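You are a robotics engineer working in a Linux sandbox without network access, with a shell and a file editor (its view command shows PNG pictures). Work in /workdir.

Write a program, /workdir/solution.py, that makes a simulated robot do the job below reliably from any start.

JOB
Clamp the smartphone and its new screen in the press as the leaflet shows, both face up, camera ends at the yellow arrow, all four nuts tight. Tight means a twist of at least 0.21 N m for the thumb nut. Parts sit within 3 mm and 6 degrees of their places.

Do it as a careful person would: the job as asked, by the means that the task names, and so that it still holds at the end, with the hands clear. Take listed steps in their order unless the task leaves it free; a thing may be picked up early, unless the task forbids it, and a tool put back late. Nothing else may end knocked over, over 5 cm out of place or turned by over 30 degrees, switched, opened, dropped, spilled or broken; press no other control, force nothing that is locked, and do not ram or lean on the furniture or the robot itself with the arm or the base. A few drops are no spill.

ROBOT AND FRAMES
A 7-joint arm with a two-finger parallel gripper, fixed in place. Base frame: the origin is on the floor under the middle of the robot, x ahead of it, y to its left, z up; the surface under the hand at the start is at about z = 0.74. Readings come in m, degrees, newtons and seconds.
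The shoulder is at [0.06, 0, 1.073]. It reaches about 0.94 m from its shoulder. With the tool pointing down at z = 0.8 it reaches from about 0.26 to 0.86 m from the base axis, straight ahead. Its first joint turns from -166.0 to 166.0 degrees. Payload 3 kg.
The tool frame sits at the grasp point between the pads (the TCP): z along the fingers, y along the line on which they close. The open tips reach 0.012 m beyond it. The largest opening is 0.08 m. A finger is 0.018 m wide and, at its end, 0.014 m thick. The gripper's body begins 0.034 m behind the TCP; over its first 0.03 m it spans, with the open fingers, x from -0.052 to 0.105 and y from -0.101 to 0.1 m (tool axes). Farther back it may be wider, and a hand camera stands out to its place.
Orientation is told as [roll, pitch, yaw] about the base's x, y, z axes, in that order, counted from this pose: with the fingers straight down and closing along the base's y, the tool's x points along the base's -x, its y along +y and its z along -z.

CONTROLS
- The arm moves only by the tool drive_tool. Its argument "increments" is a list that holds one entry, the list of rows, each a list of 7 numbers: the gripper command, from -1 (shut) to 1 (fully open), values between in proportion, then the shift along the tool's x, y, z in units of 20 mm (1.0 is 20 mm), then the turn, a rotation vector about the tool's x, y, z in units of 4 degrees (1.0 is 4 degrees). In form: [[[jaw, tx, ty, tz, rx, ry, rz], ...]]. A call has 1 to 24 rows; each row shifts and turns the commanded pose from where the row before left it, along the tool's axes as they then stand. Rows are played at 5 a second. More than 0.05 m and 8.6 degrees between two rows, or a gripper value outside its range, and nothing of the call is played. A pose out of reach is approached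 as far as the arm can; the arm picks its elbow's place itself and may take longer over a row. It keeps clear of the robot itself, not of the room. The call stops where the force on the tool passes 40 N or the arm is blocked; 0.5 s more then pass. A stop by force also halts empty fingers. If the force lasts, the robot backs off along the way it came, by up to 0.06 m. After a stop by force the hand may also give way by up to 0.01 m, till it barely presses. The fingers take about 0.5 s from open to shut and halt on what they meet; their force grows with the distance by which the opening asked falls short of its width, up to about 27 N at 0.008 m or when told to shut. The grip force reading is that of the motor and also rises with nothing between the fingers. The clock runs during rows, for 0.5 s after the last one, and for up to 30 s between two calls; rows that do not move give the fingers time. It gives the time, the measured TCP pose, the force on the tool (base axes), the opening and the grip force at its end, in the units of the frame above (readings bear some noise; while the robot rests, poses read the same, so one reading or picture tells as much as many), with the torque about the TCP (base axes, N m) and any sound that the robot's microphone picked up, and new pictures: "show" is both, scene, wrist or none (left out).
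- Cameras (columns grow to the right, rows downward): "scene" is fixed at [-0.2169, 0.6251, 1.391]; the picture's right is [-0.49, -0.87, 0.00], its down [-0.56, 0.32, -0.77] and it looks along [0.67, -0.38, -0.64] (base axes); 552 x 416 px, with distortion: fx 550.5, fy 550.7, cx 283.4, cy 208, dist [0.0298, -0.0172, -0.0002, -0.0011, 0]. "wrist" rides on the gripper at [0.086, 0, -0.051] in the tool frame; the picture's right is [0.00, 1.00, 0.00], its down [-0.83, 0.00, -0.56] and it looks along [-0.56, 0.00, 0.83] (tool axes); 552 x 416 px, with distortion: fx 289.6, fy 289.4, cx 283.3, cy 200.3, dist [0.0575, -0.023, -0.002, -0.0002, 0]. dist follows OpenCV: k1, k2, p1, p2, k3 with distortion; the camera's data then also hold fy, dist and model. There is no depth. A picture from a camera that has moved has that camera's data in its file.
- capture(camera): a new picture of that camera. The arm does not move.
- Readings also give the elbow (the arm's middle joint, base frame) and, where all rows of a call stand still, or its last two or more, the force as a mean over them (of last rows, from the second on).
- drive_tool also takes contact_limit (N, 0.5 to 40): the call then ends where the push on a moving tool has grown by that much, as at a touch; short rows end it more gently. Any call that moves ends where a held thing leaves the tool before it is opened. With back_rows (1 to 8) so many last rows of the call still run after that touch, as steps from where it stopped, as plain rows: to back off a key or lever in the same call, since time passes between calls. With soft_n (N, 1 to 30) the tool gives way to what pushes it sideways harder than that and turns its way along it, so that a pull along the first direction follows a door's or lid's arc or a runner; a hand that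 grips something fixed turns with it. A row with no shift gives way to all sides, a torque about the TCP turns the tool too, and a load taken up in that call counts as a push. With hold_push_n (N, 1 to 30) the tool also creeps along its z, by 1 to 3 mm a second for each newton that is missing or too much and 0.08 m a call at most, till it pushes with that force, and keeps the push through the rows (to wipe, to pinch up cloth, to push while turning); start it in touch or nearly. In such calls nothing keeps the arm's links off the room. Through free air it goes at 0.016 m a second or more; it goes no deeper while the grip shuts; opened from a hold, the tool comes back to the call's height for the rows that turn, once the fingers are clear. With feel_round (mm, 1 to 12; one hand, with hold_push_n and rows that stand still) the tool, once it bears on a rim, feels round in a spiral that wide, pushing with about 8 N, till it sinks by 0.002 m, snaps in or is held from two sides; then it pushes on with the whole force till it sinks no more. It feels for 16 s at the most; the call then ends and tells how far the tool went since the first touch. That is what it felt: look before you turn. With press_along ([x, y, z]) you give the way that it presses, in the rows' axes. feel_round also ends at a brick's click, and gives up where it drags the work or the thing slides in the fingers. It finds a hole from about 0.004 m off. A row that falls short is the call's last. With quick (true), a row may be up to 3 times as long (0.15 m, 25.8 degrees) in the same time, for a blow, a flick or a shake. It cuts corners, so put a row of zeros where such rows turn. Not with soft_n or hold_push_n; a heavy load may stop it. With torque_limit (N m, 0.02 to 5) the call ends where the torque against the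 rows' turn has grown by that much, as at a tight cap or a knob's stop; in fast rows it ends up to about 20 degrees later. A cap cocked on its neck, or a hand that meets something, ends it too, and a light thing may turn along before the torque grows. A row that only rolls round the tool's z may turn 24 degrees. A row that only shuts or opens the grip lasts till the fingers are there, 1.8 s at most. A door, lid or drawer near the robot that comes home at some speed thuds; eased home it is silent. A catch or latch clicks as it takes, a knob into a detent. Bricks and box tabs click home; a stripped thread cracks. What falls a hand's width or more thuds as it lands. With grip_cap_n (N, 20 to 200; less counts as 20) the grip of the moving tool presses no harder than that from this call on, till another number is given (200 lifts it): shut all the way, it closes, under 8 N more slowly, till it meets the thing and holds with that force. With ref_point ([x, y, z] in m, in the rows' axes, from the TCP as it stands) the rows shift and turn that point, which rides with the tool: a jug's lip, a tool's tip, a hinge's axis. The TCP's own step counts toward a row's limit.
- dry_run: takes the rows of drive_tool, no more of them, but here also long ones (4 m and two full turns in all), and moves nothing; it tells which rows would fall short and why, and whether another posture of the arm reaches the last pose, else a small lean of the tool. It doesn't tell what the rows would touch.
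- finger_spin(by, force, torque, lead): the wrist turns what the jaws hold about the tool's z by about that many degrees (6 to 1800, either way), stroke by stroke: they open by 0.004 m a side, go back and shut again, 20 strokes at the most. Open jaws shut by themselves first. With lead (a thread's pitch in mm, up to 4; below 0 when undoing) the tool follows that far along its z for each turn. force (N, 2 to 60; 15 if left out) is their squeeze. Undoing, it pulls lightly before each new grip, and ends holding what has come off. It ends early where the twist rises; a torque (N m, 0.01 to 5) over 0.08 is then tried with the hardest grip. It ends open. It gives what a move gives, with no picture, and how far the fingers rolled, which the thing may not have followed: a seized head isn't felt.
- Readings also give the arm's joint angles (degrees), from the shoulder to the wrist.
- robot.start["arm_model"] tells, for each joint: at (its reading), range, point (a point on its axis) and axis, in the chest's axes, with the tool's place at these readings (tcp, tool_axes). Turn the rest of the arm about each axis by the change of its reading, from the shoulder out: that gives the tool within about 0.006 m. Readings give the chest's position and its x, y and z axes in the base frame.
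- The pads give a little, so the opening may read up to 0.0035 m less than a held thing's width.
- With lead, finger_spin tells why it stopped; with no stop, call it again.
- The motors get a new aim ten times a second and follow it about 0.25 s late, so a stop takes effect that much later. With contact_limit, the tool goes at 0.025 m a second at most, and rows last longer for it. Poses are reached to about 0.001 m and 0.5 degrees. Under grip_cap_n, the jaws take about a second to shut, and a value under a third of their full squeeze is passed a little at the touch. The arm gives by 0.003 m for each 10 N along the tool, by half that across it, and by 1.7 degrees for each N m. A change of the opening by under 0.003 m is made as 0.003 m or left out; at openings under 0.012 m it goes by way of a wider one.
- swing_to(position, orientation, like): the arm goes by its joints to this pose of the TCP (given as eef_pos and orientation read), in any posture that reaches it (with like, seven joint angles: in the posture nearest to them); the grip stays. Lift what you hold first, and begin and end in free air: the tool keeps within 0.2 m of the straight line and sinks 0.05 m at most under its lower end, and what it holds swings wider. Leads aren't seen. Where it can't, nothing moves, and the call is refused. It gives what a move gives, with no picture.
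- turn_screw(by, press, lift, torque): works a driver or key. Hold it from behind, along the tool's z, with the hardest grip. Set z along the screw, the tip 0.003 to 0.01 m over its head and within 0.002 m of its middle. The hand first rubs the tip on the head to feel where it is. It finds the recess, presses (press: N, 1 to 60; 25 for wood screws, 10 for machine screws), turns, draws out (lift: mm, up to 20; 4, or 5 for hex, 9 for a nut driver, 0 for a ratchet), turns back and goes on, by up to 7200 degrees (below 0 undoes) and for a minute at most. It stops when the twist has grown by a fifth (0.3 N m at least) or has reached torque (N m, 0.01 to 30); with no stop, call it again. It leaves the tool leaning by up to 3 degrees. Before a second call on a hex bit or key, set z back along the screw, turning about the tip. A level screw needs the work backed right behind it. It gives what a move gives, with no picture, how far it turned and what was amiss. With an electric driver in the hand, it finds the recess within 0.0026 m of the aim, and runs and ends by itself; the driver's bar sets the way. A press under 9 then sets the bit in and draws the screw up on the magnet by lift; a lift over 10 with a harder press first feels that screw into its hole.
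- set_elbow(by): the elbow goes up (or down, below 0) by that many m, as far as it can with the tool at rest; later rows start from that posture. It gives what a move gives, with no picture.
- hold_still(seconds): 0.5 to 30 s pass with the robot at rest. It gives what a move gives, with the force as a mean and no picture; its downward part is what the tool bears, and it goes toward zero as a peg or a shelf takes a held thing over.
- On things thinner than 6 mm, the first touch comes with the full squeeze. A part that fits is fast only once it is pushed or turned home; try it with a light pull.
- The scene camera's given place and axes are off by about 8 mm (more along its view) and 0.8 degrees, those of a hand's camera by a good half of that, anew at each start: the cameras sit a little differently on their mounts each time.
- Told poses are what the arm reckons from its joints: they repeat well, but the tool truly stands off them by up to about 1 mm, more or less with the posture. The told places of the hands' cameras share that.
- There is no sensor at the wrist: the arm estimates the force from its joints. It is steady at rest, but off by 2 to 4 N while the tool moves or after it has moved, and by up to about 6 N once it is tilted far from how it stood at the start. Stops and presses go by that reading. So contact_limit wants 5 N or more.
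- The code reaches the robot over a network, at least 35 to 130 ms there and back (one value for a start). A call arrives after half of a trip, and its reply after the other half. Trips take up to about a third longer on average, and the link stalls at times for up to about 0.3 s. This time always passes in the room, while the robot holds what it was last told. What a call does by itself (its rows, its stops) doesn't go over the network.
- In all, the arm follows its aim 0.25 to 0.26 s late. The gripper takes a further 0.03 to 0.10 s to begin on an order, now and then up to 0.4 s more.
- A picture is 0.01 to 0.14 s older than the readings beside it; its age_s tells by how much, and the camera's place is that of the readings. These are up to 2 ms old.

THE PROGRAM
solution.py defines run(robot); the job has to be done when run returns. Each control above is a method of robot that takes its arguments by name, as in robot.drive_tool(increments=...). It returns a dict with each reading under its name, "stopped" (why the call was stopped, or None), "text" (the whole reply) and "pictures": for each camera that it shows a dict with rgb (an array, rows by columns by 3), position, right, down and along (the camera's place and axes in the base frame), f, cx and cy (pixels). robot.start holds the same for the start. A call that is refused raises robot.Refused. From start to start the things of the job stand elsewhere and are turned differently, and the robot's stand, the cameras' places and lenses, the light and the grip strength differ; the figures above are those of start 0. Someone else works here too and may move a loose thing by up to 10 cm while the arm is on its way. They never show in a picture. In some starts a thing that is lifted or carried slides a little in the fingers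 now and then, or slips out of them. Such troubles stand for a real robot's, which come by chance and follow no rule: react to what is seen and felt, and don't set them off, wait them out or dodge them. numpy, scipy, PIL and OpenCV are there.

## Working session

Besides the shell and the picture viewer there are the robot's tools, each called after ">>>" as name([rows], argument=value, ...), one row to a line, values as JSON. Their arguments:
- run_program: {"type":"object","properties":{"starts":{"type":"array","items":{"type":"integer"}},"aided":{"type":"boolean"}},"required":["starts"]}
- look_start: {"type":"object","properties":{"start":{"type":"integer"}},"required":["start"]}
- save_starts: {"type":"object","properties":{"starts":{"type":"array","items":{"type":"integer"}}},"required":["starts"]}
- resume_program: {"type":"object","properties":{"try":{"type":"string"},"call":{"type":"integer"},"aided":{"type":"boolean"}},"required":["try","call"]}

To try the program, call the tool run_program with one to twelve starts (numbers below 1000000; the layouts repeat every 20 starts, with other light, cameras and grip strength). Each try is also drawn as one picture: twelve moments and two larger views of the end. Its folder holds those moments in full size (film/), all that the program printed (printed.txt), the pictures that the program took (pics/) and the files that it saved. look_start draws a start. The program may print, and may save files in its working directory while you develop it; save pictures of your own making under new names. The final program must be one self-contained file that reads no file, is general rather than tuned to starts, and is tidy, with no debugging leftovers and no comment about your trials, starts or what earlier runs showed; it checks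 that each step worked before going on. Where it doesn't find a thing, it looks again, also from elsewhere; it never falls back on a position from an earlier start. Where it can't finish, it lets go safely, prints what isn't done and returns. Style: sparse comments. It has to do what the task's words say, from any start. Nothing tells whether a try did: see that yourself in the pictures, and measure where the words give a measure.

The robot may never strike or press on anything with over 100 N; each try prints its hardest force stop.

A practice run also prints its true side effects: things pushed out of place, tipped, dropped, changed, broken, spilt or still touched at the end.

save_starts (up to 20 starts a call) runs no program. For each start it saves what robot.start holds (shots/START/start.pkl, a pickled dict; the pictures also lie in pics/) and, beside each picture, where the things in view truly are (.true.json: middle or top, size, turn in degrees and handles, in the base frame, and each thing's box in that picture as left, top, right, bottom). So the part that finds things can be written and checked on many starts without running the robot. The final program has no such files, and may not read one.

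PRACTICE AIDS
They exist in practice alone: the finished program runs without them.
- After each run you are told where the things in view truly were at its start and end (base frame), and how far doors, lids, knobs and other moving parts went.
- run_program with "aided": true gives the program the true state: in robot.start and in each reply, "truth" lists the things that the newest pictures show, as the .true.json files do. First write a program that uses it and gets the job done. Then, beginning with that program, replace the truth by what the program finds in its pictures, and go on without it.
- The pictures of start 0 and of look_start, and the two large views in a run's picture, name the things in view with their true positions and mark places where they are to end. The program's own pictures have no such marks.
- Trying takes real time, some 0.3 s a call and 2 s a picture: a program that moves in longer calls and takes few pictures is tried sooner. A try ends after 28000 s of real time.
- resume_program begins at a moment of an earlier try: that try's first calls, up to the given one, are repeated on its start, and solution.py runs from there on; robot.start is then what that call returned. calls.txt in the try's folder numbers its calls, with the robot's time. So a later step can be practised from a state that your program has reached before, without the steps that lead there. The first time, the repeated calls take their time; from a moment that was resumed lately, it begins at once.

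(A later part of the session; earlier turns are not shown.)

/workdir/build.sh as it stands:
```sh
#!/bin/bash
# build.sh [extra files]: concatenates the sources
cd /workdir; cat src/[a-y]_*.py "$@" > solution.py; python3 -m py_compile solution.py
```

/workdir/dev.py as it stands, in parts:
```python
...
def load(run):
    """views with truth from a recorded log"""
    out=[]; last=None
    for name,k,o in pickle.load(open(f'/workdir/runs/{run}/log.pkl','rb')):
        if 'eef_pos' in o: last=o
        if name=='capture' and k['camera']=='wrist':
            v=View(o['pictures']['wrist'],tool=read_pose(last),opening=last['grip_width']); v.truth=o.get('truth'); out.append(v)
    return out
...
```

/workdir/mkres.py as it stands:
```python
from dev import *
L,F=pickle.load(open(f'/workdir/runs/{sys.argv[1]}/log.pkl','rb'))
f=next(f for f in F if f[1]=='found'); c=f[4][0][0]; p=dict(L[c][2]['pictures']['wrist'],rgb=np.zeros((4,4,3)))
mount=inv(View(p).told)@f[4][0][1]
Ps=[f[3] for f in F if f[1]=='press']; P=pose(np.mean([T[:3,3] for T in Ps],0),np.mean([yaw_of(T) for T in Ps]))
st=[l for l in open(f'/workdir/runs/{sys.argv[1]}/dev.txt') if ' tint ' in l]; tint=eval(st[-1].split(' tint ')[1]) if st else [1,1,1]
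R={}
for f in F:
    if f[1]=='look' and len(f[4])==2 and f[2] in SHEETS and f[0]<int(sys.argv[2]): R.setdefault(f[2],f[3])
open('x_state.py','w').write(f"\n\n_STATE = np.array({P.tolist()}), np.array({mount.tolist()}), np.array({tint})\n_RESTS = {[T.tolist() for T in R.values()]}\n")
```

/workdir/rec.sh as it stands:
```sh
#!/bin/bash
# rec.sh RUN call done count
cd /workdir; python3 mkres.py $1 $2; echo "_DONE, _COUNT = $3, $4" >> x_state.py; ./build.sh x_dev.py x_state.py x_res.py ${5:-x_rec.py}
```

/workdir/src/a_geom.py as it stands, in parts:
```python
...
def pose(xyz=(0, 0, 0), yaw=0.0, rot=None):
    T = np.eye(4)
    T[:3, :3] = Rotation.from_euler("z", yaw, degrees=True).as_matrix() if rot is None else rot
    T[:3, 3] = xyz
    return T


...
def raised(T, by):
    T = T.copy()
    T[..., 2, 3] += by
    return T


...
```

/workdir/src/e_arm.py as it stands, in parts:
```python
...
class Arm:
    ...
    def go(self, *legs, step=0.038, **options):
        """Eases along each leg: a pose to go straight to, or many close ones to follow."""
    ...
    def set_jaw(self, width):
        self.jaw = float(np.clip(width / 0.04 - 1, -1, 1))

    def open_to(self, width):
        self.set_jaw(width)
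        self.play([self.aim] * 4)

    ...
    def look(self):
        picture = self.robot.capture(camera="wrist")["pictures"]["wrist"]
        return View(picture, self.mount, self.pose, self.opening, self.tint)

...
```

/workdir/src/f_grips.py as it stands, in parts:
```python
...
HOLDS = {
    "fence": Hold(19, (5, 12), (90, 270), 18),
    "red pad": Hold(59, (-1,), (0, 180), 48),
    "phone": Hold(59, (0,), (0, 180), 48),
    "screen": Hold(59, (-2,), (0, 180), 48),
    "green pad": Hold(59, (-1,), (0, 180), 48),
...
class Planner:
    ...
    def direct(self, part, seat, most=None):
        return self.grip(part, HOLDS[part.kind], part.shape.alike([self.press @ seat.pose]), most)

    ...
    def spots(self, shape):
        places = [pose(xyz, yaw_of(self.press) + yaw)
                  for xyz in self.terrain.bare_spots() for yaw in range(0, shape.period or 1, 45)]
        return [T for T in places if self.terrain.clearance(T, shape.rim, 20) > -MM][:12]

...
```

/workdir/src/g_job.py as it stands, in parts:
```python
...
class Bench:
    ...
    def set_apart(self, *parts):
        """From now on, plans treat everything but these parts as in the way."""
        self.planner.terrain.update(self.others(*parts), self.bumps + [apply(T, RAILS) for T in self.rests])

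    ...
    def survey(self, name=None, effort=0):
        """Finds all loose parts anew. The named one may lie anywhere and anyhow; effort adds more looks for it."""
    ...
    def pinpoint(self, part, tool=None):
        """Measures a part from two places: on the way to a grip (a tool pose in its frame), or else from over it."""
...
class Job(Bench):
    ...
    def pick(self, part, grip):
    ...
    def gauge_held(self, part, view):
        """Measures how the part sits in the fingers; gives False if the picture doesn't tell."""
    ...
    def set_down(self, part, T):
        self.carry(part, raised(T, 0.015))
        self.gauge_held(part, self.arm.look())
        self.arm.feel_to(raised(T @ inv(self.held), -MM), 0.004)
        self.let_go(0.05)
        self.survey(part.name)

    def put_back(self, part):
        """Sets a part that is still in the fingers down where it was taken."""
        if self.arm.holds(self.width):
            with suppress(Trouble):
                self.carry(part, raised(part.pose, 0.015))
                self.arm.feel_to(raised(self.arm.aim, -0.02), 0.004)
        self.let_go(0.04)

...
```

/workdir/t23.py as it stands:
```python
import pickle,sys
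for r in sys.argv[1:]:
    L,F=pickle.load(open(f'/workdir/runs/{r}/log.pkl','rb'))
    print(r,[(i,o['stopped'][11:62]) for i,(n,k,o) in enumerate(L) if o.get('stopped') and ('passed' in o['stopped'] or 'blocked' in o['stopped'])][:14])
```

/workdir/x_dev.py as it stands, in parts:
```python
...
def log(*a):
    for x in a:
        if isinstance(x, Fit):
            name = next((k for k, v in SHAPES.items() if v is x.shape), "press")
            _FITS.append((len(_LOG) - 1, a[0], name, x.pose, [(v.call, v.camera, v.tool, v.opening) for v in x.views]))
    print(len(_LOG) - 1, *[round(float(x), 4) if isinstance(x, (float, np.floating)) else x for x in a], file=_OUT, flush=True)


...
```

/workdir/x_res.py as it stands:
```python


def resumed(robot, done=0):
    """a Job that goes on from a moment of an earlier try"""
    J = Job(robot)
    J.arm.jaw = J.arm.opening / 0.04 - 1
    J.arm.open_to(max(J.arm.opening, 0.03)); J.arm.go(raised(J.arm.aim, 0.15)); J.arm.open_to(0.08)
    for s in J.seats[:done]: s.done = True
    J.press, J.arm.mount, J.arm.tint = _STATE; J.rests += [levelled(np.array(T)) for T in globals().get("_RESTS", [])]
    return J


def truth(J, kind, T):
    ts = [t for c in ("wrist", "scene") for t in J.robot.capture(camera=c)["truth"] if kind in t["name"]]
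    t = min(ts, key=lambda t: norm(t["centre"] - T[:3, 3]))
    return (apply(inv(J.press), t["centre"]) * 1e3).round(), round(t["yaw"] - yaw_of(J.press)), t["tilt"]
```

>>> run_program(starts=[508,514,545], aided=true)

```text
start 508: the program ran to its end; ended at 34 s after 20 calls; force stops 0; side effects: none; picture: runs/044_start508/film.png
truly, at the start (base frame, m): end fence middle [0.1, 0.54, 0.75], turned 135.0 degrees; end fence middle [0.449, 0.233, 0.75], turned -34.0 degrees; red silicone pad middle [0.376, 0.601, 0.753], turned -41.0 degrees; open smartphone middle [0.317, 0.535, 0.754], turned -41.0 degrees; new screen middle [0.258, 0.468, 0.752], turned -41.0 degrees; green foam pad middle [0.695, 0.271, 0.753], turned -45.0 degrees; pressure block middle [0.632, 0.208, 0.755], turned -45.0 degrees; clamp bar middle [0.358, 0.308, 0.745], turned 77.0 degrees; clamp bar middle [0.258, 0.262, 0.745], turned -133.0 degrees; washer middle [0.156, 0.448, 0.752], turned -41.0 degrees; washer middle [0.188, 0.42, 0.752], turned -41.0 degrees; washer middle [0.219, 0.393, 0.752], turned -41.0 degrees; washer middle [0.251, 0.365, 0.752], turned -41.0 degrees; thumb nut middle [0.514, 0.193, 0.751], turned -179.0 degrees; thumb nut middle [0.615, 0.054, 0.747], turned -40.0 degrees; thumb nut middle [0.482, 0.141, 0.751], turned 47.0 degrees
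truly, at the end (base frame, m): end fence middle [0.1, 0.54, 0.75], turned 135.0 degrees; end fence middle [0.449, 0.233, 0.75], turned -34.0 degrees; red silicone pad middle [0.376, 0.601, 0.753], turned -41.0 degrees; open smartphone middle [0.317, 0.535, 0.754], turned -41.0 degrees; new screen middle [0.258, 0.468, 0.752], turned -41.0 degrees; green foam pad middle [0.695, 0.271, 0.753], turned -45.0 degrees; pressure block middle [0.632, 0.208, 0.755], turned -45.0 degrees; clamp bar middle [0.358, 0.308, 0.745], turned 77.0 degrees; clamp bar middle [0.258, 0.262, 0.745], turned -133.0 degrees; washer middle [0.156, 0.448, 0.752], turned -41.0 degrees; washer middle [0.188, 0.42, 0.752], turned -41.0 degrees; washer middle [0.219, 0.393, 0.752], turned -41.0 degrees; washer middle [0.251, 0.365, 0.752], turned -41.0 degrees; thumb nut middle [0.514, 0.193, 0.751], turned -179.0 degrees; thumb nut middle [0.615, 0.054, 0.747], turned -40.0 degrees; thumb nut middle [0.482, 0.141, 0.751], turned 47.0 degrees
[0.48 0.39 0.76] -45.04322167019648
troubles: []
calls 21 real 35 robot 33.5

start 514: the program ran to its end; ended at 34 s after 20 calls; force stops 0; side effects: none; picture: runs/044_start514/film.png
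truly, at the start (base frame, m): end fence middle [0.144, 0.648, 0.75], turned 90.0 degrees; end fence middle [0.443, 0.267, 0.75], turned -45.0 degrees; red silicone pad middle [0.373, 0.645, 0.753], turned -50.0 degrees; open smartphone middle [0.305, 0.587, 0.754], turned -50.0 degrees; new screen middle [0.237, 0.529, 0.752], turned -50.0 degrees; green foam pad middle [0.672, 0.338, 0.753], turned -45.0 degrees; pressure block middle [0.609, 0.275, 0.755], turned -45.0 degrees; clamp bar middle [0.312, 0.308, 0.745], turned 60.0 degrees; clamp bar middle [0.389, 0.346, 0.745], turned 28.0 degrees; washer middle [0.134, 0.524, 0.752], turned -50.0 degrees; washer middle [0.161, 0.492, 0.752], turned -50.0 degrees; washer middle [0.189, 0.46, 0.752], turned -50.0 degrees; washer middle [0.216, 0.428, 0.752], turned -50.0 degrees; thumb nut middle [0.492, 0.247, 0.751], turned 122.0 degrees; thumb nut middle [0.592, 0.204, 0.751], turned 134.0 degrees; thumb nut middle [0.435, 0.173, 0.751], turned 1.0 degrees
truly, at the end (base frame, m): end fence middle [0.144, 0.648, 0.75], turned 90.0 degrees; end fence middle [0.443, 0.267, 0.75], turned -45.0 degrees; red silicone pad middle [0.373, 0.645, 0.753], turned -50.0 degrees; open smartphone middle [0.305, 0.587, 0.754], turned -50.0 degrees; new screen middle [0.237, 0.529, 0.752], turned -50.0 degrees; pressure block middle [0.609, 0.275, 0.755], turned -45.0 degrees; clamp bar middle [0.312, 0.308, 0.745], turned 60.0 degrees; clamp bar middle [0.389, 0.346, 0.745], turned 28.0 degrees; washer middle [0.134, 0.524, 0.752], turned -50.0 degrees; washer middle [0.161, 0.492, 0.752], turned -50.0 degrees; washer middle [0.189, 0.46, 0.752], turned -50.0 degrees; washer middle [0.216, 0.428, 0.752], turned -50.0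 degrees; thumb nut middle [0.492, 0.247, 0.751], turned 122.0 degrees; thumb nut middle [0.592, 0.204, 0.751], turned 134.0 degrees; thumb nut middle [0.435, 0.173, 0.751], turned 1.0 degrees; thumb nut middle [0.657, 0.157, 0.747], turned -7.0 degrees
[0.48 0.46 0.76] -44.973272263301425
troubles: []
calls 21 real 35 robot 33.5

start 545: the program ran to its end; ended at 25 s after 16 calls; force stops 0; side effects: none; picture: runs/044_start545/film.png
truly, at the start (base frame, m): end fence middle [0.253, 0.386, 0.75], turned 135.0 degrees; end fence middle [0.375, 0.207, 0.75], turned 146.0 degrees; red silicone pad middle [0.322, 0.615, 0.753], turned -45.0 degrees; open smartphone middle [0.259, 0.552, 0.754], turned -45.0 degrees; new screen middle [0.197, 0.489, 0.752], turned -45.0 degrees; green foam pad middle [0.66, 0.306, 0.753], turned -45.0 degrees; pressure block middle [0.597, 0.243, 0.755], turned -45.0 degrees; clamp bar middle [0.293, 0.296, 0.745], turned 45.0 degrees; clamp bar middle [0.362, 0.338, 0.745], turned 15.0 degrees; washer middle [0.094, 0.476, 0.752], turned -45.0 degrees; washer middle [0.124, 0.446, 0.752], turned -45.0 degrees; washer middle [0.153, 0.416, 0.752], turned -45.0 degrees; washer middle [0.183, 0.386, 0.752], turned -45.0 degrees; thumb nut middle [0.554, 0.153, 0.751], turned 71.0 degrees; thumb nut middle [0.576, 0.091, 0.747], turned 88.0 degrees; thumb nut middle [0.445, 0.116, 0.751], turned -13.0 degrees
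truly, at the end (base frame, m): end fence middle [0.253, 0.386, 0.75], turned 135.0 degrees; end fence middle [0.375, 0.207, 0.75], turned 146.0 degrees; red silicone pad middle [0.322, 0.615, 0.753], turned -45.0 degrees; open smartphone middle [0.259, 0.552, 0.754], turned -45.0 degrees; new screen middle [0.197, 0.489, 0.752], turned -45.0 degrees; green foam pad middle [0.66, 0.306, 0.753], turned -45.0 degrees; pressure block middle [0.597, 0.243, 0.755], turned -45.0 degrees; clamp bar middle [0.293, 0.296, 0.745], turned 45.0 degrees; clamp bar middle [0.362, 0.338, 0.745], turned 15.0 degrees; washer middle [0.094, 0.476, 0.752], turned -45.0 degrees; washer middle [0.124, 0.446, 0.752], turned -45.0 degrees; washer middle [0.153, 0.416, 0.752], turned -45.0 degrees; washer middle [0.183, 0.386, 0.752], turned -45.0 degrees; thumb nut middle [0.554, 0.153, 0.751], turned 71.0 degrees; thumb nut middle [0.576, 0.091, 0.747], turned 88.0 degrees; thumb nut middle [0.445, 0.116, 0.751], turned -13.0 degrees
[0.45 0.43 0.76] -44.976130862286446
troubles: []
calls 17 real 24 robot 25.1
```

```bash
cd /workdir && cat > x_pinch.py <<'E'


def dev_main(robot):
    J = resumed(robot, _DONE)
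    J.survey()
    for seat in (J.seats[2], J.seats[4]):
        for k in range(7):
            try:
                part = next(p for p in J.loose if p.kind == seat.kind)
                J.set_apart(part)
                J.arm.set_jaw(0.071)
                grip = J.planner.direct(part, seat)
                J.pinpoint(part, grip.pose)
                on_rails = part.pose[2, 3] > 0.745
                grip = J.planner.grip(part, HOLDS[part.kind], J.planner.spots(part.shape)) if on_rails else J.planner.direct(part, seat)
                log("==", part.kind, grip.bite * 1e3)
                J.pick(part, grip)
                if on_rails:
                    J.set_down(part, grip.target)
                    continue
                J.arm.go(raised(J.arm.aim, 0.015))
                J.gauge_held(part, J.arm.look())
                J.put_back(part)
            except Trouble as t:
                log("TROUBLE", t); J.load = None; J.arm.open_to(0.071); J.survey()
E
./rec.sh 039_start122 87 2 0 x_pinch.py
```

```text
(no output)
```

>>> resume_program(try="039_start122", call=87, aided=true)

```text
start 122: the program ran to its end; ended at 398 s after 189 calls; force stops 0; side effects: none; picture: runs/045_start122/film.png
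truly, at the start (base frame, m): end fence middle [0.095, 0.623, 0.75], turned -60.0 degrees; end fence middle [0.345, 0.349, 0.75], turned 75.0 degrees; red silicone pad middle [0.341, 0.649, 0.753], turned -46.0 degrees; open smartphone middle [0.277, 0.587, 0.754], turned -46.0 degrees; new screen middle [0.213, 0.525, 0.752], turned -46.0 degrees; green foam pad middle [0.664, 0.265, 0.753], turned -46.0 degrees; pressure block middle [0.6, 0.204, 0.755], turned -46.0 degrees; clamp bar middle [0.305, 0.269, 0.745], turned 67.0 degrees; clamp bar middle [0.562, 0.426, 0.745], turned -141.0 degrees; washer middle [0.111, 0.513, 0.752], turned -46.0 degrees; washer middle [0.14, 0.482, 0.752], turned -46.0 degrees; washer middle [0.169, 0.452, 0.752], turned -46.0 degrees; washer middle [0.198, 0.422, 0.752], turned -46.0 degrees; thumb nut middle [0.476, 0.267, 0.747], turned -31.0 degrees; thumb nut middle [0.479, 0.128, 0.751], turned -68.0 degrees; thumb nut middle [0.395, 0.226, 0.747], turned 148.0 degrees
truly, at the end (base frame, m): end fence middle [0.494, 0.379, 0.766], turned -45.0 degrees; end fence middle [0.4, 0.473, 0.766], turned 135.0 degrees; red silicone pad middle [0.273, 0.357, 0.742], turned 0.0 degrees; open smartphone middle [0.277, 0.587, 0.754], turned -46.0 degrees; new screen middle [0.035, 0.542, 0.741], turned 45.0 degrees; green foam pad middle [0.664, 0.265, 0.753], turned -46.0 degrees; pressure block middle [0.6, 0.204, 0.755], turned -46.0 degrees; clamp bar middle [0.305, 0.269, 0.745], turned 67.0 degrees; clamp bar middle [0.562, 0.426, 0.745], turned -141.0 degrees; washer middle [0.11, 0.513, 0.752], turned -46.0 degrees; washer middle [0.14, 0.482, 0.752], turned -46.0 degrees; washer middle [0.169, 0.452, 0.752], turned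 -46.0 degrees; washer middle [0.198, 0.422, 0.752], turned -46.0 degrees; thumb nut middle [0.476, 0.267, 0.747], turned -31.0 degrees; thumb nut middle [0.479, 0.128, 0.751], turned -68.0 degrees; thumb nut middle [0.395, 0.226, 0.747], turned 148.0 degrees
Traceback (most recent call last):
  File "solution.py", line 1758, in run
    dev_main(Rec(robot))
    ~~~~~~~~^^^^^^^^^^^^
  File "solution.py", line 1801, in dev_main
    J.pinpoint(part, grip.pose)
                     ^^^^^^^^^
AttributeError: 'NoneType' object has no attribute 'pose'

troubles: []
calls 190 real 213 robot 398.3
```

```bash
cd /workdir && d=$(ls runs | tail -1); echo $d; grep " down \| shut \|==\|TROUBLE\| held " runs/$d/dev.txt | sed 's/: the force on the tool changed by//; s/<.*>//; s/  */ /g' | cut -c1-70; python3 t23.py $d
```

```text
045_start122
19 == red pad 3.4
25 down stopped in row 4: the force on the tool [ 0.15 -0.03 -0.49 -3.
30 shut 0.0581 22.9 [ 0.05 -0.03 0.01 -3.49 0.01 3.9 ]
31 held 0.0581 [-0.31 0.61 -0.2 -2.36 -3.02 0.84]
33 held 0.0581 [ 0.52 -0.16 0.03 1.48 0.34 1.1 ]
42 == red pad 3.4
44 down stopped in row 4: the force on the tool [-0.34 0.15 -0.39 5.23
49 shut 0.0581 23.7 [-0.34 0.05 0.21 6.98 -1.76 6.41]
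50 held 0.0581 [ 0.01 0.09 -0.11 -4.23 -2.87 0.23]
52 held 0.0581 [ 0.03 0. 0.16 0.63 -1.02 -1.1 ]
61 == red pad 3.4
63 down stopped in row 4: the force on the tool [-0.15 0.12 -0.49 1.75
68 shut 0.0578 26.8 [ 0.65 0.12 0.41 -3.49 0.02 -0.56]
69 held 0.0578 [ 0.05 0.14 -0.28 -9.74 -3.15 2.76]
71 held 0.0578 [ 0.16 0.09 -0.03 -0.15 -0.62 0.08]
80 == red pad 3.4
82 down stopped in row 4: the force on the tool [ 0.11 0.6 -0.29 3.49 
87 shut 0.0581 24.0 [-0.19 0.3 -0.19 5.24 -0.03 3.28]
88 held 0.0581 [-0.06 -0.06 0.07 -2.66 -2.92 -0.41]
90 held 0.0581 [-0.11 -0.32 -0.27 -0.46 -0.06 -0.95]
100 == red pad 3.4
102 down stopped in row 4: the force on the tool [ 0.06 0.47 -0.49 -0.
107 shut 0.0581 23.7 [-0.54 0.87 0.01 1.74 -1.76 0.99]
108 held 0.0581 [ 0.07 -0.66 -0.13 -3.07 -2.83 0.49]
110 held 0.0581 [-0.44 0.12 0.16 0.72 -0.59 0.51]
120 == red pad 3.4
126 down stopped in row 4: the force on the tool [ 0.45 -0.01 -0.09 5.
129 shut 0.0581 24.1 [ 0.25 -0.01 0.61 7. 3.44 2.75]
130 held 0.0581 [ 0.14 0.19 -0.18 -4.41 -2.82 0.17]
132 held 0.0581 [-0.39 -0.13 0.3 -0.19 -0.07 0.23]
142 == red pad 3.4
144 down stopped in row 4: the force on the tool [-0.1 -0.1 -0.69 -3.4
149 shut 0.0581 24.1 [ 0. -0.2 -0.49 -3.49 0.03 2.79]
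150 held 0.0581 [ 0.01 0.27 -0. -3.68 -2.81 -0.19]
152 held 0.0581 [-0.11 0.27 -0.38 -0.7 -0.06 1.05]
161 == screen 4.0
167 down None [-0.35 -0.04 -0.26 1.21 -1.25 0.63]
168 shut 0.0578 41.2 [-0.35 -0.04 -0.16 1.21 -1.25 0.63]
169 held 0.0578 [-0.09 0.81 0.07 -2.67 0.36 -1.9 ]
171 held 0.0578 [-0.42 -0.44 -0.11 0.18 -2.54 1.12]
045_start122 []
```

```bash
cd /workdir && sed -i 's/J.pinpoint(part, grip.pose)/J.pinpoint(part, grip and grip.pose)/; s/for seat in (J.seats\[2\], J.seats\[4\]):/for seat in (J.seats[4],):/' x_pinch.py && ./build.sh x_dev.py x_state.py x_res.py x_pinch.py && tail -2 runs/045_start122/calls.txt | cut -c1-100
```

```text
275 398.3 s drive_tool
276 398.4 s capture
```

>>> resume_program(try="045_start122", call=275, aided=true)

```text
start 122: the program ran to its end; ended at 569 s after 136 calls; force stops 0; side effects: none; picture: runs/046_start122/film.png
truly, at the start (base frame, m): end fence middle [0.095, 0.623, 0.75], turned -60.0 degrees; end fence middle [0.345, 0.349, 0.75], turned 75.0 degrees; red silicone pad middle [0.341, 0.649, 0.753], turned -46.0 degrees; open smartphone middle [0.277, 0.587, 0.754], turned -46.0 degrees; new screen middle [0.213, 0.525, 0.752], turned -46.0 degrees; green foam pad middle [0.664, 0.265, 0.753], turned -46.0 degrees; pressure block middle [0.6, 0.204, 0.755], turned -46.0 degrees; clamp bar middle [0.305, 0.269, 0.745], turned 67.0 degrees; clamp bar middle [0.562, 0.426, 0.745], turned -141.0 degrees; washer middle [0.111, 0.513, 0.752], turned -46.0 degrees; washer middle [0.14, 0.482, 0.752], turned -46.0 degrees; washer middle [0.169, 0.452, 0.752], turned -46.0 degrees; washer middle [0.198, 0.422, 0.752], turned -46.0 degrees; thumb nut middle [0.476, 0.267, 0.747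], turned -31.0 degrees; thumb nut middle [0.479, 0.128, 0.751], turned -68.0 degrees; thumb nut middle [0.395, 0.226, 0.747], turned 148.0 degrees
truly, at the end (base frame, m): end fence middle [0.494, 0.379, 0.766], turned -45.0 degrees; red silicone pad middle [0.273, 0.357, 0.742], turned 0.0 degrees; open smartphone middle [0.277, 0.587, 0.754], turned -46.0 degrees; new screen middle [0.033, 0.542, 0.741], turned 45.0 degrees; pressure block middle [0.6, 0.204, 0.755], turned -46.0 degrees; clamp bar middle [0.305, 0.269, 0.745], turned 67.0 degrees; clamp bar middle [0.562, 0.426, 0.745], turned -141.0 degrees; washer middle [0.11, 0.513, 0.752], turned -46.0 degrees; washer middle [0.14, 0.482, 0.752], turned -46.0 degrees; thumb nut middle [0.479, 0.128, 0.751], turned -68.0 degrees; thumb nut middle [0.395, 0.226, 0.747], turned 148.0 degrees; thumb nut middle [0.51, 0.07, 0.751], turned -46.0 degrees; collar nut middle [0.079, 0.744, 0.856], turned -45.0 degrees; parts mat middle [0.25, 0.561, 0.745], turned -46.0 degrees; steel barrel middle [0.079, 0.744, 0.896], turned -45.0 degrees; scrap tray middle [0.196, 0.719, 0.754], turned -45.0 degrees
troubles: []
calls 137 real 166 robot 569.4
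```

```bash
cd /workdir && d=$(ls runs | tail -1); echo $d; grep " down \| shut \|==\|TROUBLE\| held " runs/$d/dev.txt | sed 's/: the force on the tool//; s/<.*>//; s/  */ /g' | cut -c1-60; python3 t23.py $d
```

```text
046_start122
19 == screen 1.4
22 down stopped in row 4 [ 1.22 -0.42 -0.59 2.47 -2.47 -1.72
24 shut 0.0581 23.5 [ 0.52 -0.02 -0.69 1.25 -3.7 7. ]
25 held 0.0581 [ 0.32 0.55 -0.94 -3.35 -3.48 -9.16]
27 held 0.0581 [ 0.18 0.24 0.38 -0.75 0.59 0.95]
37 == screen 1.4
39 down stopped in row 4 [ 0.37 -0.01 -0.49 2.47 -0. -0.78]
41 shut 0.0578 27.0 [ 0.07 0.29 -0.59 -1.24 -1.23 -0.78]
42 held 0.0578 [ 0.08 0.21 -0.6 -4.13 -5.72 -1.1 ]
44 held 0.0578 [ 0.31 -0.17 -0.12 -0.14 0.78 0.59]
53 == screen 1.4
55 down stopped in row 4 [ 0.13 0.07 -0.49 2.47 2.46 -0.3 ]
57 shut 0.0581 23.7 [ 0.63 -0.13 -0.39 1.24 1.23 -0.3 ]
58 held 0.0581 [ 0.01 0.85 -0.92 -3.47 -2.79 -1.4 ]
60 held 0.0581 [ 0.01 -0.23 -0.04 -0.29 0.19 -0.19]
69 == screen 1.4
75 down stopped in row 4 [ 0.73 -0.47 -0.39 3.7 1.24 5.47]
77 shut 0.0581 23.1 [-0.47 0.13 -0.59 2.47 0. 7.21]
78 held 0.0581 [-0.1 -0.11 -0.77 -4.14 -3.5 -3.84]
80 held 0.0581 [-0.33 -0.2 0.15 0.41 0.69 0.87]
89 == screen 1.4
93 down stopped in row 4 [ 0.11 -0.55 -0.49 -1.24 -1.23 -1.3
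95 shut 0.0581 23.7 [ 0.21 -0.55 -0.59 -1.24 -1.23 -1.35]
96 held 0.0581 [ 0.14 0.63 -0.8 -0.91 -3.38 0. ]
98 held 0.0581 [-0.02 0.08 -0.02 -0.23 1.26 0.72]
107 == screen 1.4
110 down stopped in row 4 [-0.08 -0.65 -0.49 -1.24 -1.23 0.4
112 shut 0.0581 23.2 [-0.18 -0.25 -0.49 -1.24 -1.23 0.4 ]
113 held 0.0581 [ 0.35 0.2 -0.7 -3.09 -3.16 0.67]
115 held 0.0581 [-0.02 -0.06 -0.29 0.03 0.91 0.12]
124 == screen 1.4
126 down stopped in row 4 [ 0.19 -0.06 -0.49 4.94 -4.94 -0.1
128 shut 0.0581 23.2 [ 0.39 0.24 -0.39 4.94 0. -0.11]
129 held 0.0581 [ 0.29 0.61 -0.82 0.04 -1.49 0.1 ]
131 held 0.0581 [ 0.21 -0.65 -0.4 1.65 -0.67 1.83]
046_start122 []
```

```bash
cd /workdir && cat x_quick.py && ./build.sh x_dev.py x_quick.py
```

```text
def dev_main(robot):
    Job.tighten = lambda s: 0
    Job.spin_nut = lambda s, *a: True
    Job(robot).run()
```

>>> run_program(starts=[127,128,129,130,131,132,133,134], aided=true)

```text
start 127: the program ran to its end; ended at 597 s after 379 calls; force stops 0; side effects: none; picture: runs/047_start127/film.png
truly, at the start (base frame, m): end fence middle [0.289, 0.286, 0.75], turned -150.0 degrees; end fence middle [0.364, 0.223, 0.75], turned -40.0 degrees; red silicone pad middle [0.329, 0.628, 0.753], turned -44.0 degrees; open smartphone middle [0.267, 0.564, 0.754], turned -44.0 degrees; new screen middle [0.205, 0.501, 0.752], turned -44.0 degrees; green foam pad middle [0.66, 0.306, 0.753], turned -45.0 degrees; pressure block middle [0.597, 0.243, 0.755], turned -45.0 degrees; clamp bar middle [0.426, 0.322, 0.745], turned 37.0 degrees; clamp bar middle [0.334, 0.346, 0.745], turned 46.0 degrees; washer middle [0.102, 0.486, 0.752], turned -44.0 degrees; washer middle [0.132, 0.457, 0.752], turned -44.0 degrees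; washer middle [0.162, 0.427, 0.752], turned -44.0 degrees; washer middle [0.192, 0.398, 0.752], turned -44.0 degrees; thumb nut middle [0.481, 0.237, 0.751], turned -125.0 degrees; thumb nut middle [0.516, 0.125, 0.751], turned -33.0 degrees; thumb nut middle [0.469, 0.103, 0.751], turned -55.0 degrees
truly, at the end (base frame, m): end fence middle [0.494, 0.379, 0.766], turned -45.0 degrees; red silicone pad middle [0.446, 0.426, 0.758], turned -45.0 degrees; open smartphone middle [0.447, 0.426, 0.763], turned -45.0 degrees; new screen middle [0.446, 0.427, 0.768], turned -45.0 degrees; green foam pad middle [0.447, 0.426, 0.771], turned -45.0 degrees; pressure block middle [0.447, 0.427, 0.777], turned -45.0 degrees; clamp bar middle [0.42, 0.454, 0.786], turned -45.0 degrees; clamp bar middle [0.473, 0.4, 0.786], turned -45.0 degrees; washer middle [0.456, 0.489, 0.792], turned -74.0 degrees; washer middle [0.438, 0.364, 0.792], turned -66.0 degrees; washer middle [0.509, 0.434, 0.792], turned -65.0 degrees; thumb nut middle [0.455, 0.488, 0.806], turned -4.0 degrees; thumb nut middle [0.509, 0.434, 0.806], turned -25.0 degrees; thumb nut middle [0.438, 0.364, 0.806], turned 179.0 degrees; parts mat middle [0.571, 0.217, 0.745], turned -45.0 degrees; leaflet middle [0.648, 0.595, 0.873], turned -48.0 degrees
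Done: the press is assembled, and the nuts take 0 N m.
troubles: []
calls 380 real 762 robot 596.8

start 128: the program ran to its end; ended at 561 s after 407 calls; force stops 0; side effects: none; picture: runs/047_start128/film.png
truly, at the start (base frame, m): end fence middle [0.1, 0.54, 0.75], turned 135.0 degrees; end fence middle [0.449, 0.233, 0.75], turned -34.0 degrees; red silicone pad middle [0.376, 0.601, 0.753], turned -41.0 degrees; open smartphone middle [0.317, 0.535, 0.754], turned -41.0 degrees; new screen middle [0.258, 0.468, 0.752], turned -41.0 degrees; green foam pad middle [0.695, 0.271, 0.753], turned -45.0 degrees; pressure block middle [0.632, 0.208, 0.755], turned -45.0 degrees; clamp bar middle [0.358, 0.308, 0.745], turned 77.0 degrees; clamp bar middle [0.258, 0.262, 0.745], turned -133.0 degrees; washer middle [0.156, 0.448, 0.752], turned -41.0 degrees; washer middle [0.188, 0.42, 0.752], turned -41.0 degrees; washer middle [0.219, 0.393, 0.752], turned -41.0 degrees; washer middle [0.251, 0.365, 0.752], turned -41.0 degrees; thumb nut middle [0.514, 0.193, 0.751], turned -179.0 degrees; thumb nut middle [0.615, 0.054, 0.747], turned -40.0 degrees; thumb nut middle [0.482, 0.141, 0.751], turned 47.0 degrees
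truly, at the end (base frame, m): end fence middle [0.435, 0.437, 0.766], turned 135.0 degrees; end fence middle [0.529, 0.343, 0.766], turned -45.0 degrees; red silicone pad middle [0.482, 0.39, 0.758], turned -45.0 degrees; open smartphone middle [0.482, 0.39, 0.763], turned -45.0 degrees; new screen middle [0.481, 0.39, 0.768], turned -45.0 degrees; green foam pad middle [0.482, 0.391, 0.771], turned -45.0 degrees; pressure block middle [0.482, 0.39, 0.777], turned -45.0 degrees; clamp bar middle [0.456, 0.417, 0.786], turned -45.0 degrees; clamp bar middle [0.509, 0.364, 0.786], turned 135.0 degrees; washer middle [0.491, 0.452, 0.792], turned -71.0 degrees; washer middle [0.544, 0.398, 0.792], turned -71.0 degrees; thumb nut middle [0.544, 0.399, 0.806], turned -149.0 degrees; thumb nut middle [0.491, 0.453, 0.806], turned 21.0 degrees; thumb nut middle [0.42, 0.382, 0.806], turned 78.0 degrees; thumb nut middle [0.474, 0.328, 0.806], turned -98.0 degrees; parts mat middle [0.606, 0.182, 0.745], turned -45.0 degrees
Done: the press is assembled, and the nuts take 0 N m.
troubles: [['98', 'the arm stopped on its way (stopped in row 9: the']]
calls 408 real 611 robot 561.0

start 129: the program ran to its end; ended at 662 s after 450 calls; force stops 0; side effects: none; picture: runs/047_start129/film.png
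truly, at the start (base frame, m): end fence middle [0.587, -0.004, 0.75], turned 82.0 degrees; end fence middle [0.557, -0.195, 0.75], turned -67.0 degrees; red silicone pad middle [0.805, 0.127, 0.753], turned -90.0 degrees; open smartphone middle [0.716, 0.128, 0.754], turned -90.0 degrees; new screen middle [0.627, 0.128, 0.752], turned -90.0 degrees; green foam pad middle [0.783, -0.35, 0.753], turned -90.0 degrees; pressure block middle [0.694, -0.35, 0.755], turned -90.0 degrees; clamp bar middle [0.479, 0.004, 0.745], turned 4.0 degrees; clamp bar middle [0.542, -0.09, 0.745], turned 91.0 degrees; washer middle [0.545, 0.192, 0.752], turned -90.0 degrees; washer middle [0.545, 0.15, 0.752], turned -90.0 degrees; washer middle [0.545, 0.108, 0.752], turned -90.0 degrees; washer middle [0.545, 0.066, 0.752], turned -90.0 degrees; thumb nut middle [0.588, -0.333, 0.751], turned 73.0 degrees; thumb nut middle [0.605, -0.384, 0.751], turned -90.0 degrees; thumb nut middle [0.487, -0.305, 0.75], turned 133.0 degrees
truly, at the end (base frame, m): end fence middle [0.716, -0.048, 0.766], turned 90.0 degrees; end fence middle [0.717, -0.182, 0.766], turned -90.0 degrees; red silicone pad middle [0.717, -0.115, 0.758], turned -90.0 degrees; open smartphone middle [0.717, -0.114, 0.763], turned -90.0 degrees; new screen middle [0.716, -0.115, 0.768], turned -90.0 degrees; green foam pad middle [0.716, -0.115, 0.771], turned -90.0 degrees; pressure block middle [0.716, -0.116, 0.777], turned -90.0 degrees; clamp bar middle [0.716, -0.153, 0.786], turned -90.0 degrees; clamp bar middle [0.716, -0.077, 0.786], turned 90.0 degrees; washer middle [0.767, -0.153, 0.792], turned -117.0 degrees; washer middle [0.768, -0.077, 0.792], turned -120.0 degrees; thumb nut middle [0.767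, -0.077, 0.806], turned 103.0 degrees; thumb nut middle [0.667, -0.077, 0.806], turned -59.0 degrees; thumb nut middle [0.667, -0.153, 0.806], turned 165.0 degrees; thumb nut middle [0.767, -0.153, 0.806], turned 40.0 degrees; parts mat middle [0.657, -0.35, 0.745], turned -90.0 degrees
Done: the press is assembled, and the nuts take 0 N m.
troubles: [['340', 'the arm stopped on its way (stopped in row 4: th']]
calls 451 real 723 robot 661.9

start 130: the program ran to its end; ended at 627 s after 442 calls; force stops 0; side effects: none; picture: runs/047_start130/film.png
truly, at the start (base frame, m): end fence middle [0.31, 0.337, 0.75], turned 126.0 degrees; end fence middle [0.514, 0.21, 0.75], turned -46.0 degrees; red silicone pad middle [0.422, 0.628, 0.753], turned -49.0 degrees; open smartphone middle [0.355, 0.57, 0.754], turned -49.0 degrees; new screen middle [0.287, 0.512, 0.752], turned -49.0 degrees; green foam pad middle [0.737, 0.27, 0.753], turned -46.0 degrees; pressure block middle [0.673, 0.208, 0.755], turned -46.0 degrees; clamp bar middle [0.379, 0.266, 0.745], turned 70.0 degrees; clamp bar middle [0.426, 0.353, 0.745], turned 48.0 degrees; washer middle [0.184, 0.507, 0.752], turned -49.0 degrees; washer middle [0.211, 0.475, 0.752], turned -49.0 degrees; washer middle [0.238, 0.443, 0.752], turned -49.0 degrees; washer middle [0.265, 0.411, 0.752], turned -49.0 degrees; thumb nut middle [0.594, 0.289, 0.747], turned -34.0 degrees; thumb nut middle [0.622, 0.114, 0.751], turned -46.0 degrees; thumb nut middle [0.471, 0.143, 0.747], turned 86.0 degrees
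truly, at the end (base frame, m): end fence middle [0.47, 0.473, 0.766], turned 135.0 degrees; end fence middle [0.565, 0.379, 0.766], turned -45.0 degrees; red silicone pad middle [0.518, 0.426, 0.758], turned -45.0 degrees; open smartphone middle [0.518, 0.426, 0.763], turned -45.0 degrees; new screen middle [0.517, 0.426, 0.768], turned -45.0 degrees; green foam pad middle [0.518, 0.426, 0.771], turned -45.0 degrees; pressure block middle [0.518, 0.427, 0.777], turned -45.0 degrees; clamp bar middle [0.491, 0.452, 0.786], turned -45.0 degrees; clamp bar middle [0.544, 0.398, 0.786], turned -45.0 degrees; washer middle [0.58, 0.434, 0.792], turned -80.0 degrees; washer middle [0.526, 0.488, 0.792], turned -79.0 degrees; thumb nut middle [0.509, 0.364, 0.806], turned -35.0 degrees; thumb nut middle [0.58, 0.434, 0.806], turned -16.0 degrees; thumb nut middle [0.526, 0.488, 0.806], turned 118.0 degrees; thumb nut middle [0.455, 0.417, 0.806], turned -147.0 degrees; parts mat middle [0.65, 0.185, 0.745], turned -47.0 degrees
Done: the press is assembled, and the nuts take 0 N m.
troubles: [['30', "the fence isn't where it was"], ['239', "the bar isn't in its place"]]
calls 443 real 656 robot 626.6

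start 131: the program ran to its end; ended at 709 s after 438 calls; force stops 0; side effects: none; picture: runs/047_start131/film.png
truly, at the start (base frame, m): end fence middle [0.311, 0.345, 0.75], turned 127.0 degrees; end fence middle [0.395, 0.219, 0.75], turned -53.0 degrees; red silicone pad middle [0.363, 0.607, 0.753], turned -47.0 degrees; open smartphone middle [0.297, 0.546, 0.754], turned -47.0 degrees; new screen middle [0.232, 0.486, 0.752], turned -47.0 degrees; green foam pad middle [0.707, 0.261, 0.753], turned -42.0 degrees; pressure block middle [0.648, 0.195, 0.755], turned -42.0 degrees; clamp bar middle [0.355, 0.257, 0.745], turned 132.0 degrees; clamp bar middle [0.431, 0.328, 0.745], turned -138.0 degrees; washer middle [0.129, 0.477, 0.752], turned -47.0 degrees; washer middle [0.157, 0.446, 0.752], turned -47.0 degrees; washer middle [0.186, 0.415, 0.752], turned -47.0 degrees; washer middle [0.214, 0.384, 0.752], turned -47.0 degrees; thumb nut middle [0.527, 0.154, 0.751], turned -70.0 degrees; thumb nut middle [0.612, 0.077, 0.751], turned 34.0 degrees; thumb nut middle [0.505, 0.052, 0.751], turned 68.0 degrees
truly, at the end (base frame, m): end fence middle [0.436, 0.438, 0.766], turned 135.0 degrees; end fence middle [0.529, 0.344, 0.766], turned -45.0 degrees; red silicone pad middle [0.483, 0.39, 0.758], turned -45.0 degrees; open smartphone middle [0.482, 0.391, 0.763], turned -45.0 degrees; new screen middle [0.483, 0.391, 0.768], turned -45.0 degrees; green foam pad middle [0.483, 0.391, 0.771], turned -45.0 degrees; pressure block middle [0.483, 0.391, 0.777], turned -45.0 degrees; clamp bar middle [0.456, 0.418, 0.786], turned 135.0 degrees; clamp bar middle [0.509, 0.364, 0.786], turned 134.0 degrees; washer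 middle [0.491, 0.452, 0.792], turned -76.0 degrees; washer middle [0.42, 0.383, 0.792], turned -78.0 degrees; washer middle [0.545, 0.398, 0.792], turned -81.0 degrees; washer middle [0.473, 0.329, 0.792], turned -86.0 degrees; thumb nut middle [0.42, 0.382, 0.806], turned -43.0 degrees; thumb nut middle [0.491, 0.453, 0.806], turned 64.0 degrees; thumb nut middle [0.544, 0.399, 0.806], turned 93.0 degrees
Done: the press is assembled, and the nuts take 0 N m.
troubles: [['58', 'the arm stopped on its way (stopped in row 18: th']]
calls 439 real 868 robot 709.4

start 132: the program ran to its end; ended at 539 s after 376 calls; force stops 1, the hardest at 40 N; side effects: none; picture: runs/047_start132/film.png
truly, at the start (base frame, m): end fence middle [0.366, 0.345, 0.75], turned -62.0 degrees; end fence middle [0.511, 0.157, 0.75], turned -47.0 degrees; red silicone pad middle [0.441, 0.62, 0.753], turned -42.0 degrees; open smartphone middle [0.381, 0.555, 0.754], turned -42.0 degrees; new screen middle [0.321, 0.489, 0.752], turned -42.0 degrees; green foam pad middle [0.787, 0.245, 0.753], turned -46.0 degrees; pressure block middle [0.723, 0.184, 0.755], turned -46.0 degrees; clamp bar middle [0.404, 0.2, 0.745], turned 47.0 degrees; clamp bar middle [0.441, 0.266, 0.745], turned 46.0 degrees; washer middle [0.219, 0.471, 0.752], turned -42.0 degrees; washer middle [0.25, 0.442, 0.752], turned -42.0 degrees; washer middle [0.281, 0.414, 0.752], turned -42.0 degrees; washer middle [0.312, 0.386, 0.752], turned -42.0 degrees; thumb nut middle [0.581, 0.238, 0.747], turned 173.0 degrees; thumb nut middle [0.649, 0.105, 0.751], turned 23.0 degrees; thumb nut middle [0.541, 0.076, 0.75], turned -68.0 degrees
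truly, at the end (base frame, m): end fence middle [0.506, 0.438, 0.766], turned 135.0 degrees; end fence middle [0.601, 0.344, 0.766], turned -45.0 degrees; red silicone pad middle [0.553, 0.391, 0.758], turned -45.0 degrees; open smartphone middle [0.553, 0.391, 0.763], turned -45.0 degrees; new screen middle [0.554, 0.391, 0.768], turned -45.0 degrees; green foam pad middle [0.554, 0.391, 0.771], turned -45.0 degrees; pressure block middle [0.554, 0.391, 0.777], turned -45.0 degrees; clamp bar middle [0.58, 0.365, 0.786], turned -45.0 degrees; clamp bar middle [0.526, 0.418, 0.786], turned -45.0 degrees; washer middle [0.561, 0.452, 0.792], turned -72.0 degrees; thumb nut middle [0.491, 0.382, 0.806], turned -153.0 degrees; thumb nut middle [0.615, 0.399, 0.806], turned 58.0 degrees; thumb nut middle [0.544, 0.328, 0.806], turned -37.0 degrees; thumb nut middle [0.561, 0.453, 0.806], turned 180.0 degrees; leaflet middle [0.785, 0.477, 0.873], turned -44.0 degrees; parts mat middle [0.697, 0.16, 0.745], turned -47.0 degrees
Done: the press is assembled, and the nuts take 0 N m.
troubles: []
calls 377 real 697 robot 539.1

start 133: the program ran to its end; ended at 739 s after 464 calls; force stops 0; side effects: none; picture: runs/047_start133/film.png
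truly, at the start (base frame, m): end fence middle [0.174, 0.548, 0.75], turned -127.0 degrees; end fence middle [0.456, 0.135, 0.75], turned -35.0 degrees; red silicone pad middle [0.426, 0.558, 0.753], turned -51.0 degrees; open smartphone middle [0.357, 0.502, 0.754], turned -51.0 degrees; new screen middle [0.288, 0.446, 0.752], turned -51.0 degrees; green foam pad middle [0.748, 0.236, 0.753], turned -41.0 degrees; pressure block middle [0.69, 0.168, 0.755], turned -41.0 degrees; clamp bar middle [0.377, 0.206, 0.745], turned 17.0 degrees; clamp bar middle [0.428, 0.308, 0.745], turned 45.0 degrees; washer middle [0.185, 0.443, 0.752], turned -51.0 degrees; washer middle [0.211, 0.41, 0.752], turned -51.0 degrees; washer middle [0.238, 0.378, 0.752], turned -51.0 degrees; washer middle [0.264, 0.345, 0.752], turned -51.0 degrees; thumb nut middle [0.56, 0.203, 0.747], turned 25.0 degrees; thumb nut middle [0.614, 0.053, 0.751], turned -38.0 degrees; thumb nut middle [0.509, 0.051, 0.75], turned -52.0 degrees
truly, at the end (base frame, m): end fence middle [0.471, 0.403, 0.766], turned 136.0 degrees; end fence middle [0.565, 0.308, 0.766], turned -45.0 degrees; red silicone pad middle [0.518, 0.355, 0.758], turned -45.0 degrees; open smartphone middle [0.517, 0.356, 0.763], turned -45.0 degrees; new screen middle [0.518, 0.356, 0.768], turned -45.0 degrees; green foam pad middle [0.518, 0.356, 0.771], turned -45.0 degrees; pressure block middle [0.519, 0.355, 0.777], turned -45.0 degrees; clamp bar middle [0.491, 0.382, 0.786], turned -45.0 degrees; clamp bar middle [0.544, 0.329, 0.786], turned -45.0 degrees; washer middle [0.526, 0.418, 0.792], turned -82.0 degrees; washer middle [0.456, 0.347, 0.792], turned -79.0 degrees; washer middle [0.58, 0.364, 0.792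], turned -81.0 degrees; thumb nut middle [0.58, 0.364, 0.806], turned 23.0 degrees; thumb nut middle [0.455, 0.347, 0.806], turned -13.0 degrees; thumb nut middle [0.526, 0.417, 0.806], turned -28.0 degrees; thumb nut middle [0.509, 0.293, 0.806], turned 102.0 degrees
Done: the press is assembled, and the nuts take 0 N m.
troubles: [['272', 'the arm stopped on its way (stopped in row 5: th'], ['330', "the nut isn't where it was"], ['355', 'the arm stopped on its way (stopped in row 14: t']]
calls 465 real 823 robot 738.7

start 134: the program ran to its end; ended at 504 s after 384 calls; force stops 0; side effects: none; picture: runs/047_start134/film.png
truly, at the start (base frame, m): end fence middle [0.144, 0.648, 0.75], turned 90.0 degrees; end fence middle [0.443, 0.267, 0.75], turned -45.0 degrees; red silicone pad middle [0.373, 0.645, 0.753], turned -50.0 degrees; open smartphone middle [0.305, 0.587, 0.754], turned -50.0 degrees; new screen middle [0.237, 0.529, 0.752], turned -50.0 degrees; green foam pad middle [0.672, 0.338, 0.753], turned -45.0 degrees; pressure block middle [0.609, 0.275, 0.755], turned -45.0 degrees; clamp bar middle [0.312, 0.308, 0.745], turned 60.0 degrees; clamp bar middle [0.389, 0.346, 0.745], turned 28.0 degrees; washer middle [0.134, 0.524, 0.752], turned -50.0 degrees; washer middle [0.161, 0.492, 0.752], turned -50.0 degrees; washer middle [0.189, 0.46, 0.752], turned -50.0 degrees; washer middle [0.216, 0.428, 0.752], turned -50.0 degrees; thumb nut middle [0.492, 0.247, 0.751], turned 122.0 degrees; thumb nut middle [0.592, 0.204, 0.751], turned 134.0 degrees; thumb nut middle [0.435, 0.173, 0.751], turned 1.0 degrees
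truly, at the end (base frame, m): end fence middle [0.529, 0.414, 0.766], turned -45.0 degrees; end fence middle [0.435, 0.508, 0.766], turned 135.0 degrees; red silicone pad middle [0.482, 0.461, 0.758], turned -45.0 degrees; open smartphone middle [0.481, 0.462, 0.763], turned -45.0 degrees; new screen middle [0.482, 0.462, 0.768], turned -45.0 degrees; green foam pad middle [0.482, 0.462, 0.771], turned -45.0 degrees; pressure block middle [0.481, 0.462, 0.777], turned -45.0 degrees; clamp bar middle [0.455, 0.489, 0.786], turned -45.0 degrees; clamp bar middle [0.509, 0.434, 0.786], turned -45.0 degrees; washer middle [0.491, 0.524, 0.792], turned -80.0 degrees; washer middle [0.544, 0.469, 0.792], turned -81.0 degrees; thumb nut middle [0.544, 0.47, 0.806], turned 123.0 degrees; thumb nut middle [0.42, 0.453, 0.806], turned 164.0 degrees; thumb nut middle [0.491, 0.523, 0.806], turned 30.0 degrees; thumb nut middle [0.474, 0.399, 0.806], turned 20.0 degrees; parts mat middle [0.583, 0.249, 0.745], turned -45.0 degrees
Done: the press is assembled, and the nuts take 0 N m.
troubles: []
calls 385 real 542 robot 503.9
```

```bash
cd /workdir; python3 t23.py 047_start132; sed -n '/^2[12][0-9] == bar/,/^3[0-9][0-9] /p' runs/047_start130/dev.txt | grep -v "found \(nut\|washer\)" | sed 's/  */ /g' | cut -c1-150 | head -30; python3 - <<'E'
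import pickle,glob
for r in sorted(glob.glob('/workdir/runs/047*/log.pkl')):
    L,F=pickle.load(open(r,'rb'))
    print(r[14:-8],[(i,l[:60]) for i,(n,k,o) in enumerate(L) for l in o.get('text','').split('\n') if 'sound' in l or 'heard' in l or 'leant' in l][:6])
E
```

```text
047_start132 [(187, 'row 4: the force on the tool passed its limit at 40')]
215 == bar [ 2. 34. 8.5 0. 0. -18. 13.5 38. 0. 25. ]
221 down None [0.28 0.16 0.13 0. 0. 0.47]
222 shut 0.0214 37.7 [ 0.18 0.26 0.43 -8.69 0.77 0.46]
223 held <[426. 354.3 741.2] yaw 48.5 tilt 0.4 sup 0.88 shown 0.48 paint 1.00> 0.0214 [-0.07 -0.07 -0.3 -6.84 -2.77 -7.9 ]
226 held <[546.9 400.9 827. ] yaw -44.4 tilt 0.3 sup 0.88 shown 0.48 paint 1.00> 0.0214 [-0.22 -0.4 -0.33 4.69 -1.99 2.97]
226 press <[517.7 426.7 757.3] yaw -44.6 tilt 0.1 sup 0.79 shown 0.42 paint 1.00> [-0.15 0.28 0.46 0.49 0.77 1.12]
232 set 0.0006 [-0.31 0.52 0.61 9.4 -9.98 2.98] True
235 seated <[544. 400.3 784.3] yaw -44.5 tilt 3.6 sup 0.71 shown 0.88 paint 1.00> [ -0.83 0.53 2.4 41.9 -46.73 2.31]
237 seated <[545. 400.5 783.3] yaw -44.6 tilt 2.7 sup 0.72 shown 0.82 paint 1.00> [ 0.11 0.82 1.47 32.38 -33.66 1.41]
239 seated <[544.5 401.1 784.8] yaw -44.5 tilt 5.2 sup 0.93 shown 0.78 paint 1.00> [ -0.35 1.41 2.95 56.64 -70.06 2.73]
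239 TROUBLE the bar isn't in its place
251 found bar <[545.4 401.2 786.1] yaw -44.9 tilt 4.0 sup 0.92 shown 0.82 paint 1.00>
253 seated <[544.7 400.7 783.2] yaw -44.6 tilt 2.8 sup 0.72 shown 0.82 paint 1.00> [ -0.2 1.01 1.35 34.21 -33.86 0.67]
255 look <[544.1 400.3 785.9] yaw -44.6 tilt 4.4 sup 0.79 shown 0.86 paint 1.00>
257 look <[544.5 400.5 784.9] yaw -44.6 tilt 5.0 sup 0.77 shown 0.86 paint 1.00>
257 == bar [ 0. 34. 8.5 0. -0. 0. 13.5 38. 0. 25. ]
261 down None [ 0.25 0.66 0.8 0.95 -4.26 0.54]
262 shut 0.0214 38.0 [ 0.15 0.66 0.9 -0.3 -3.04 0.54]
263 held <[544.7 400.7 784.7] yaw -44.5 tilt 5.3 sup 0.63 shown 0.66 paint 0.65> 0.0214 [-0.31 0.03 0.24 -6.28 -5.53 -0.74]
263 slid <[544.7 400.7 784.7] yaw -44.5 tilt 5.3 sup 0.63 shown 0.66 paint 0.65> [-0.31 0.04 0.25 -8.02 -5.47 -0.81]
265 held <[545.8 399.8 829.2] yaw -44.5 tilt 0.2 sup 0.80 shown 0.66 paint 1.00> 0.0214 [-0.55 0.37 -0.62 0.48 -1.6 -0.54]
265 press <[517.4 426.4 757.6] yaw -44.5 tilt 0.0 sup 0.86 shown 0.44 paint 1.00> [-0.4 -0.1 0.76 0.77 -0.12 2.44]
271 set -0.0003 [ 0.37 -0.12 -0.29 0. 0.96 -3.94] False
274 seated <[544.7 398.9 782.7] yaw -44.8 tilt 1.1 sup 0.79 shown 0.86 paint 1.00> [ -0.14 -0.82 0.86 -13.51 12.43 -2.29]
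276 look <[183.8 508.1 752.1] yaw -44.7 tilt 0.5 sup 1.00 shown 1.00 paint 1.00>
278 look <[183.6 508. 752.4] yaw -44.7 tilt 0.2 sup 0.98 shown 1.00 paint 1.00>
278 == washer [ 0. 30. 5. 0. 0. 0. 9. -38. -50. 35.]
281 down None [-0.11 -0.33 -0.75 -0.44 -1.69 -0.34]
282 shut 0.0167 37.9 [ 0.09 -0.53 -0.75 -0.44 -1.69 -0.34]
283 held <[183.9 507.6 752.5] yaw -44.7 tilt 0.7 sup 0.99 shown 0.73 paint 1.00> 0.0167 [ 0.31 -0.34 -0.11 10.83 4.3 -0. ]
047_start127 []
047_start128 []
047_start129 []
047_start130 []
047_start131 []
047_start132 []
047_start133 []
047_start134 []
```

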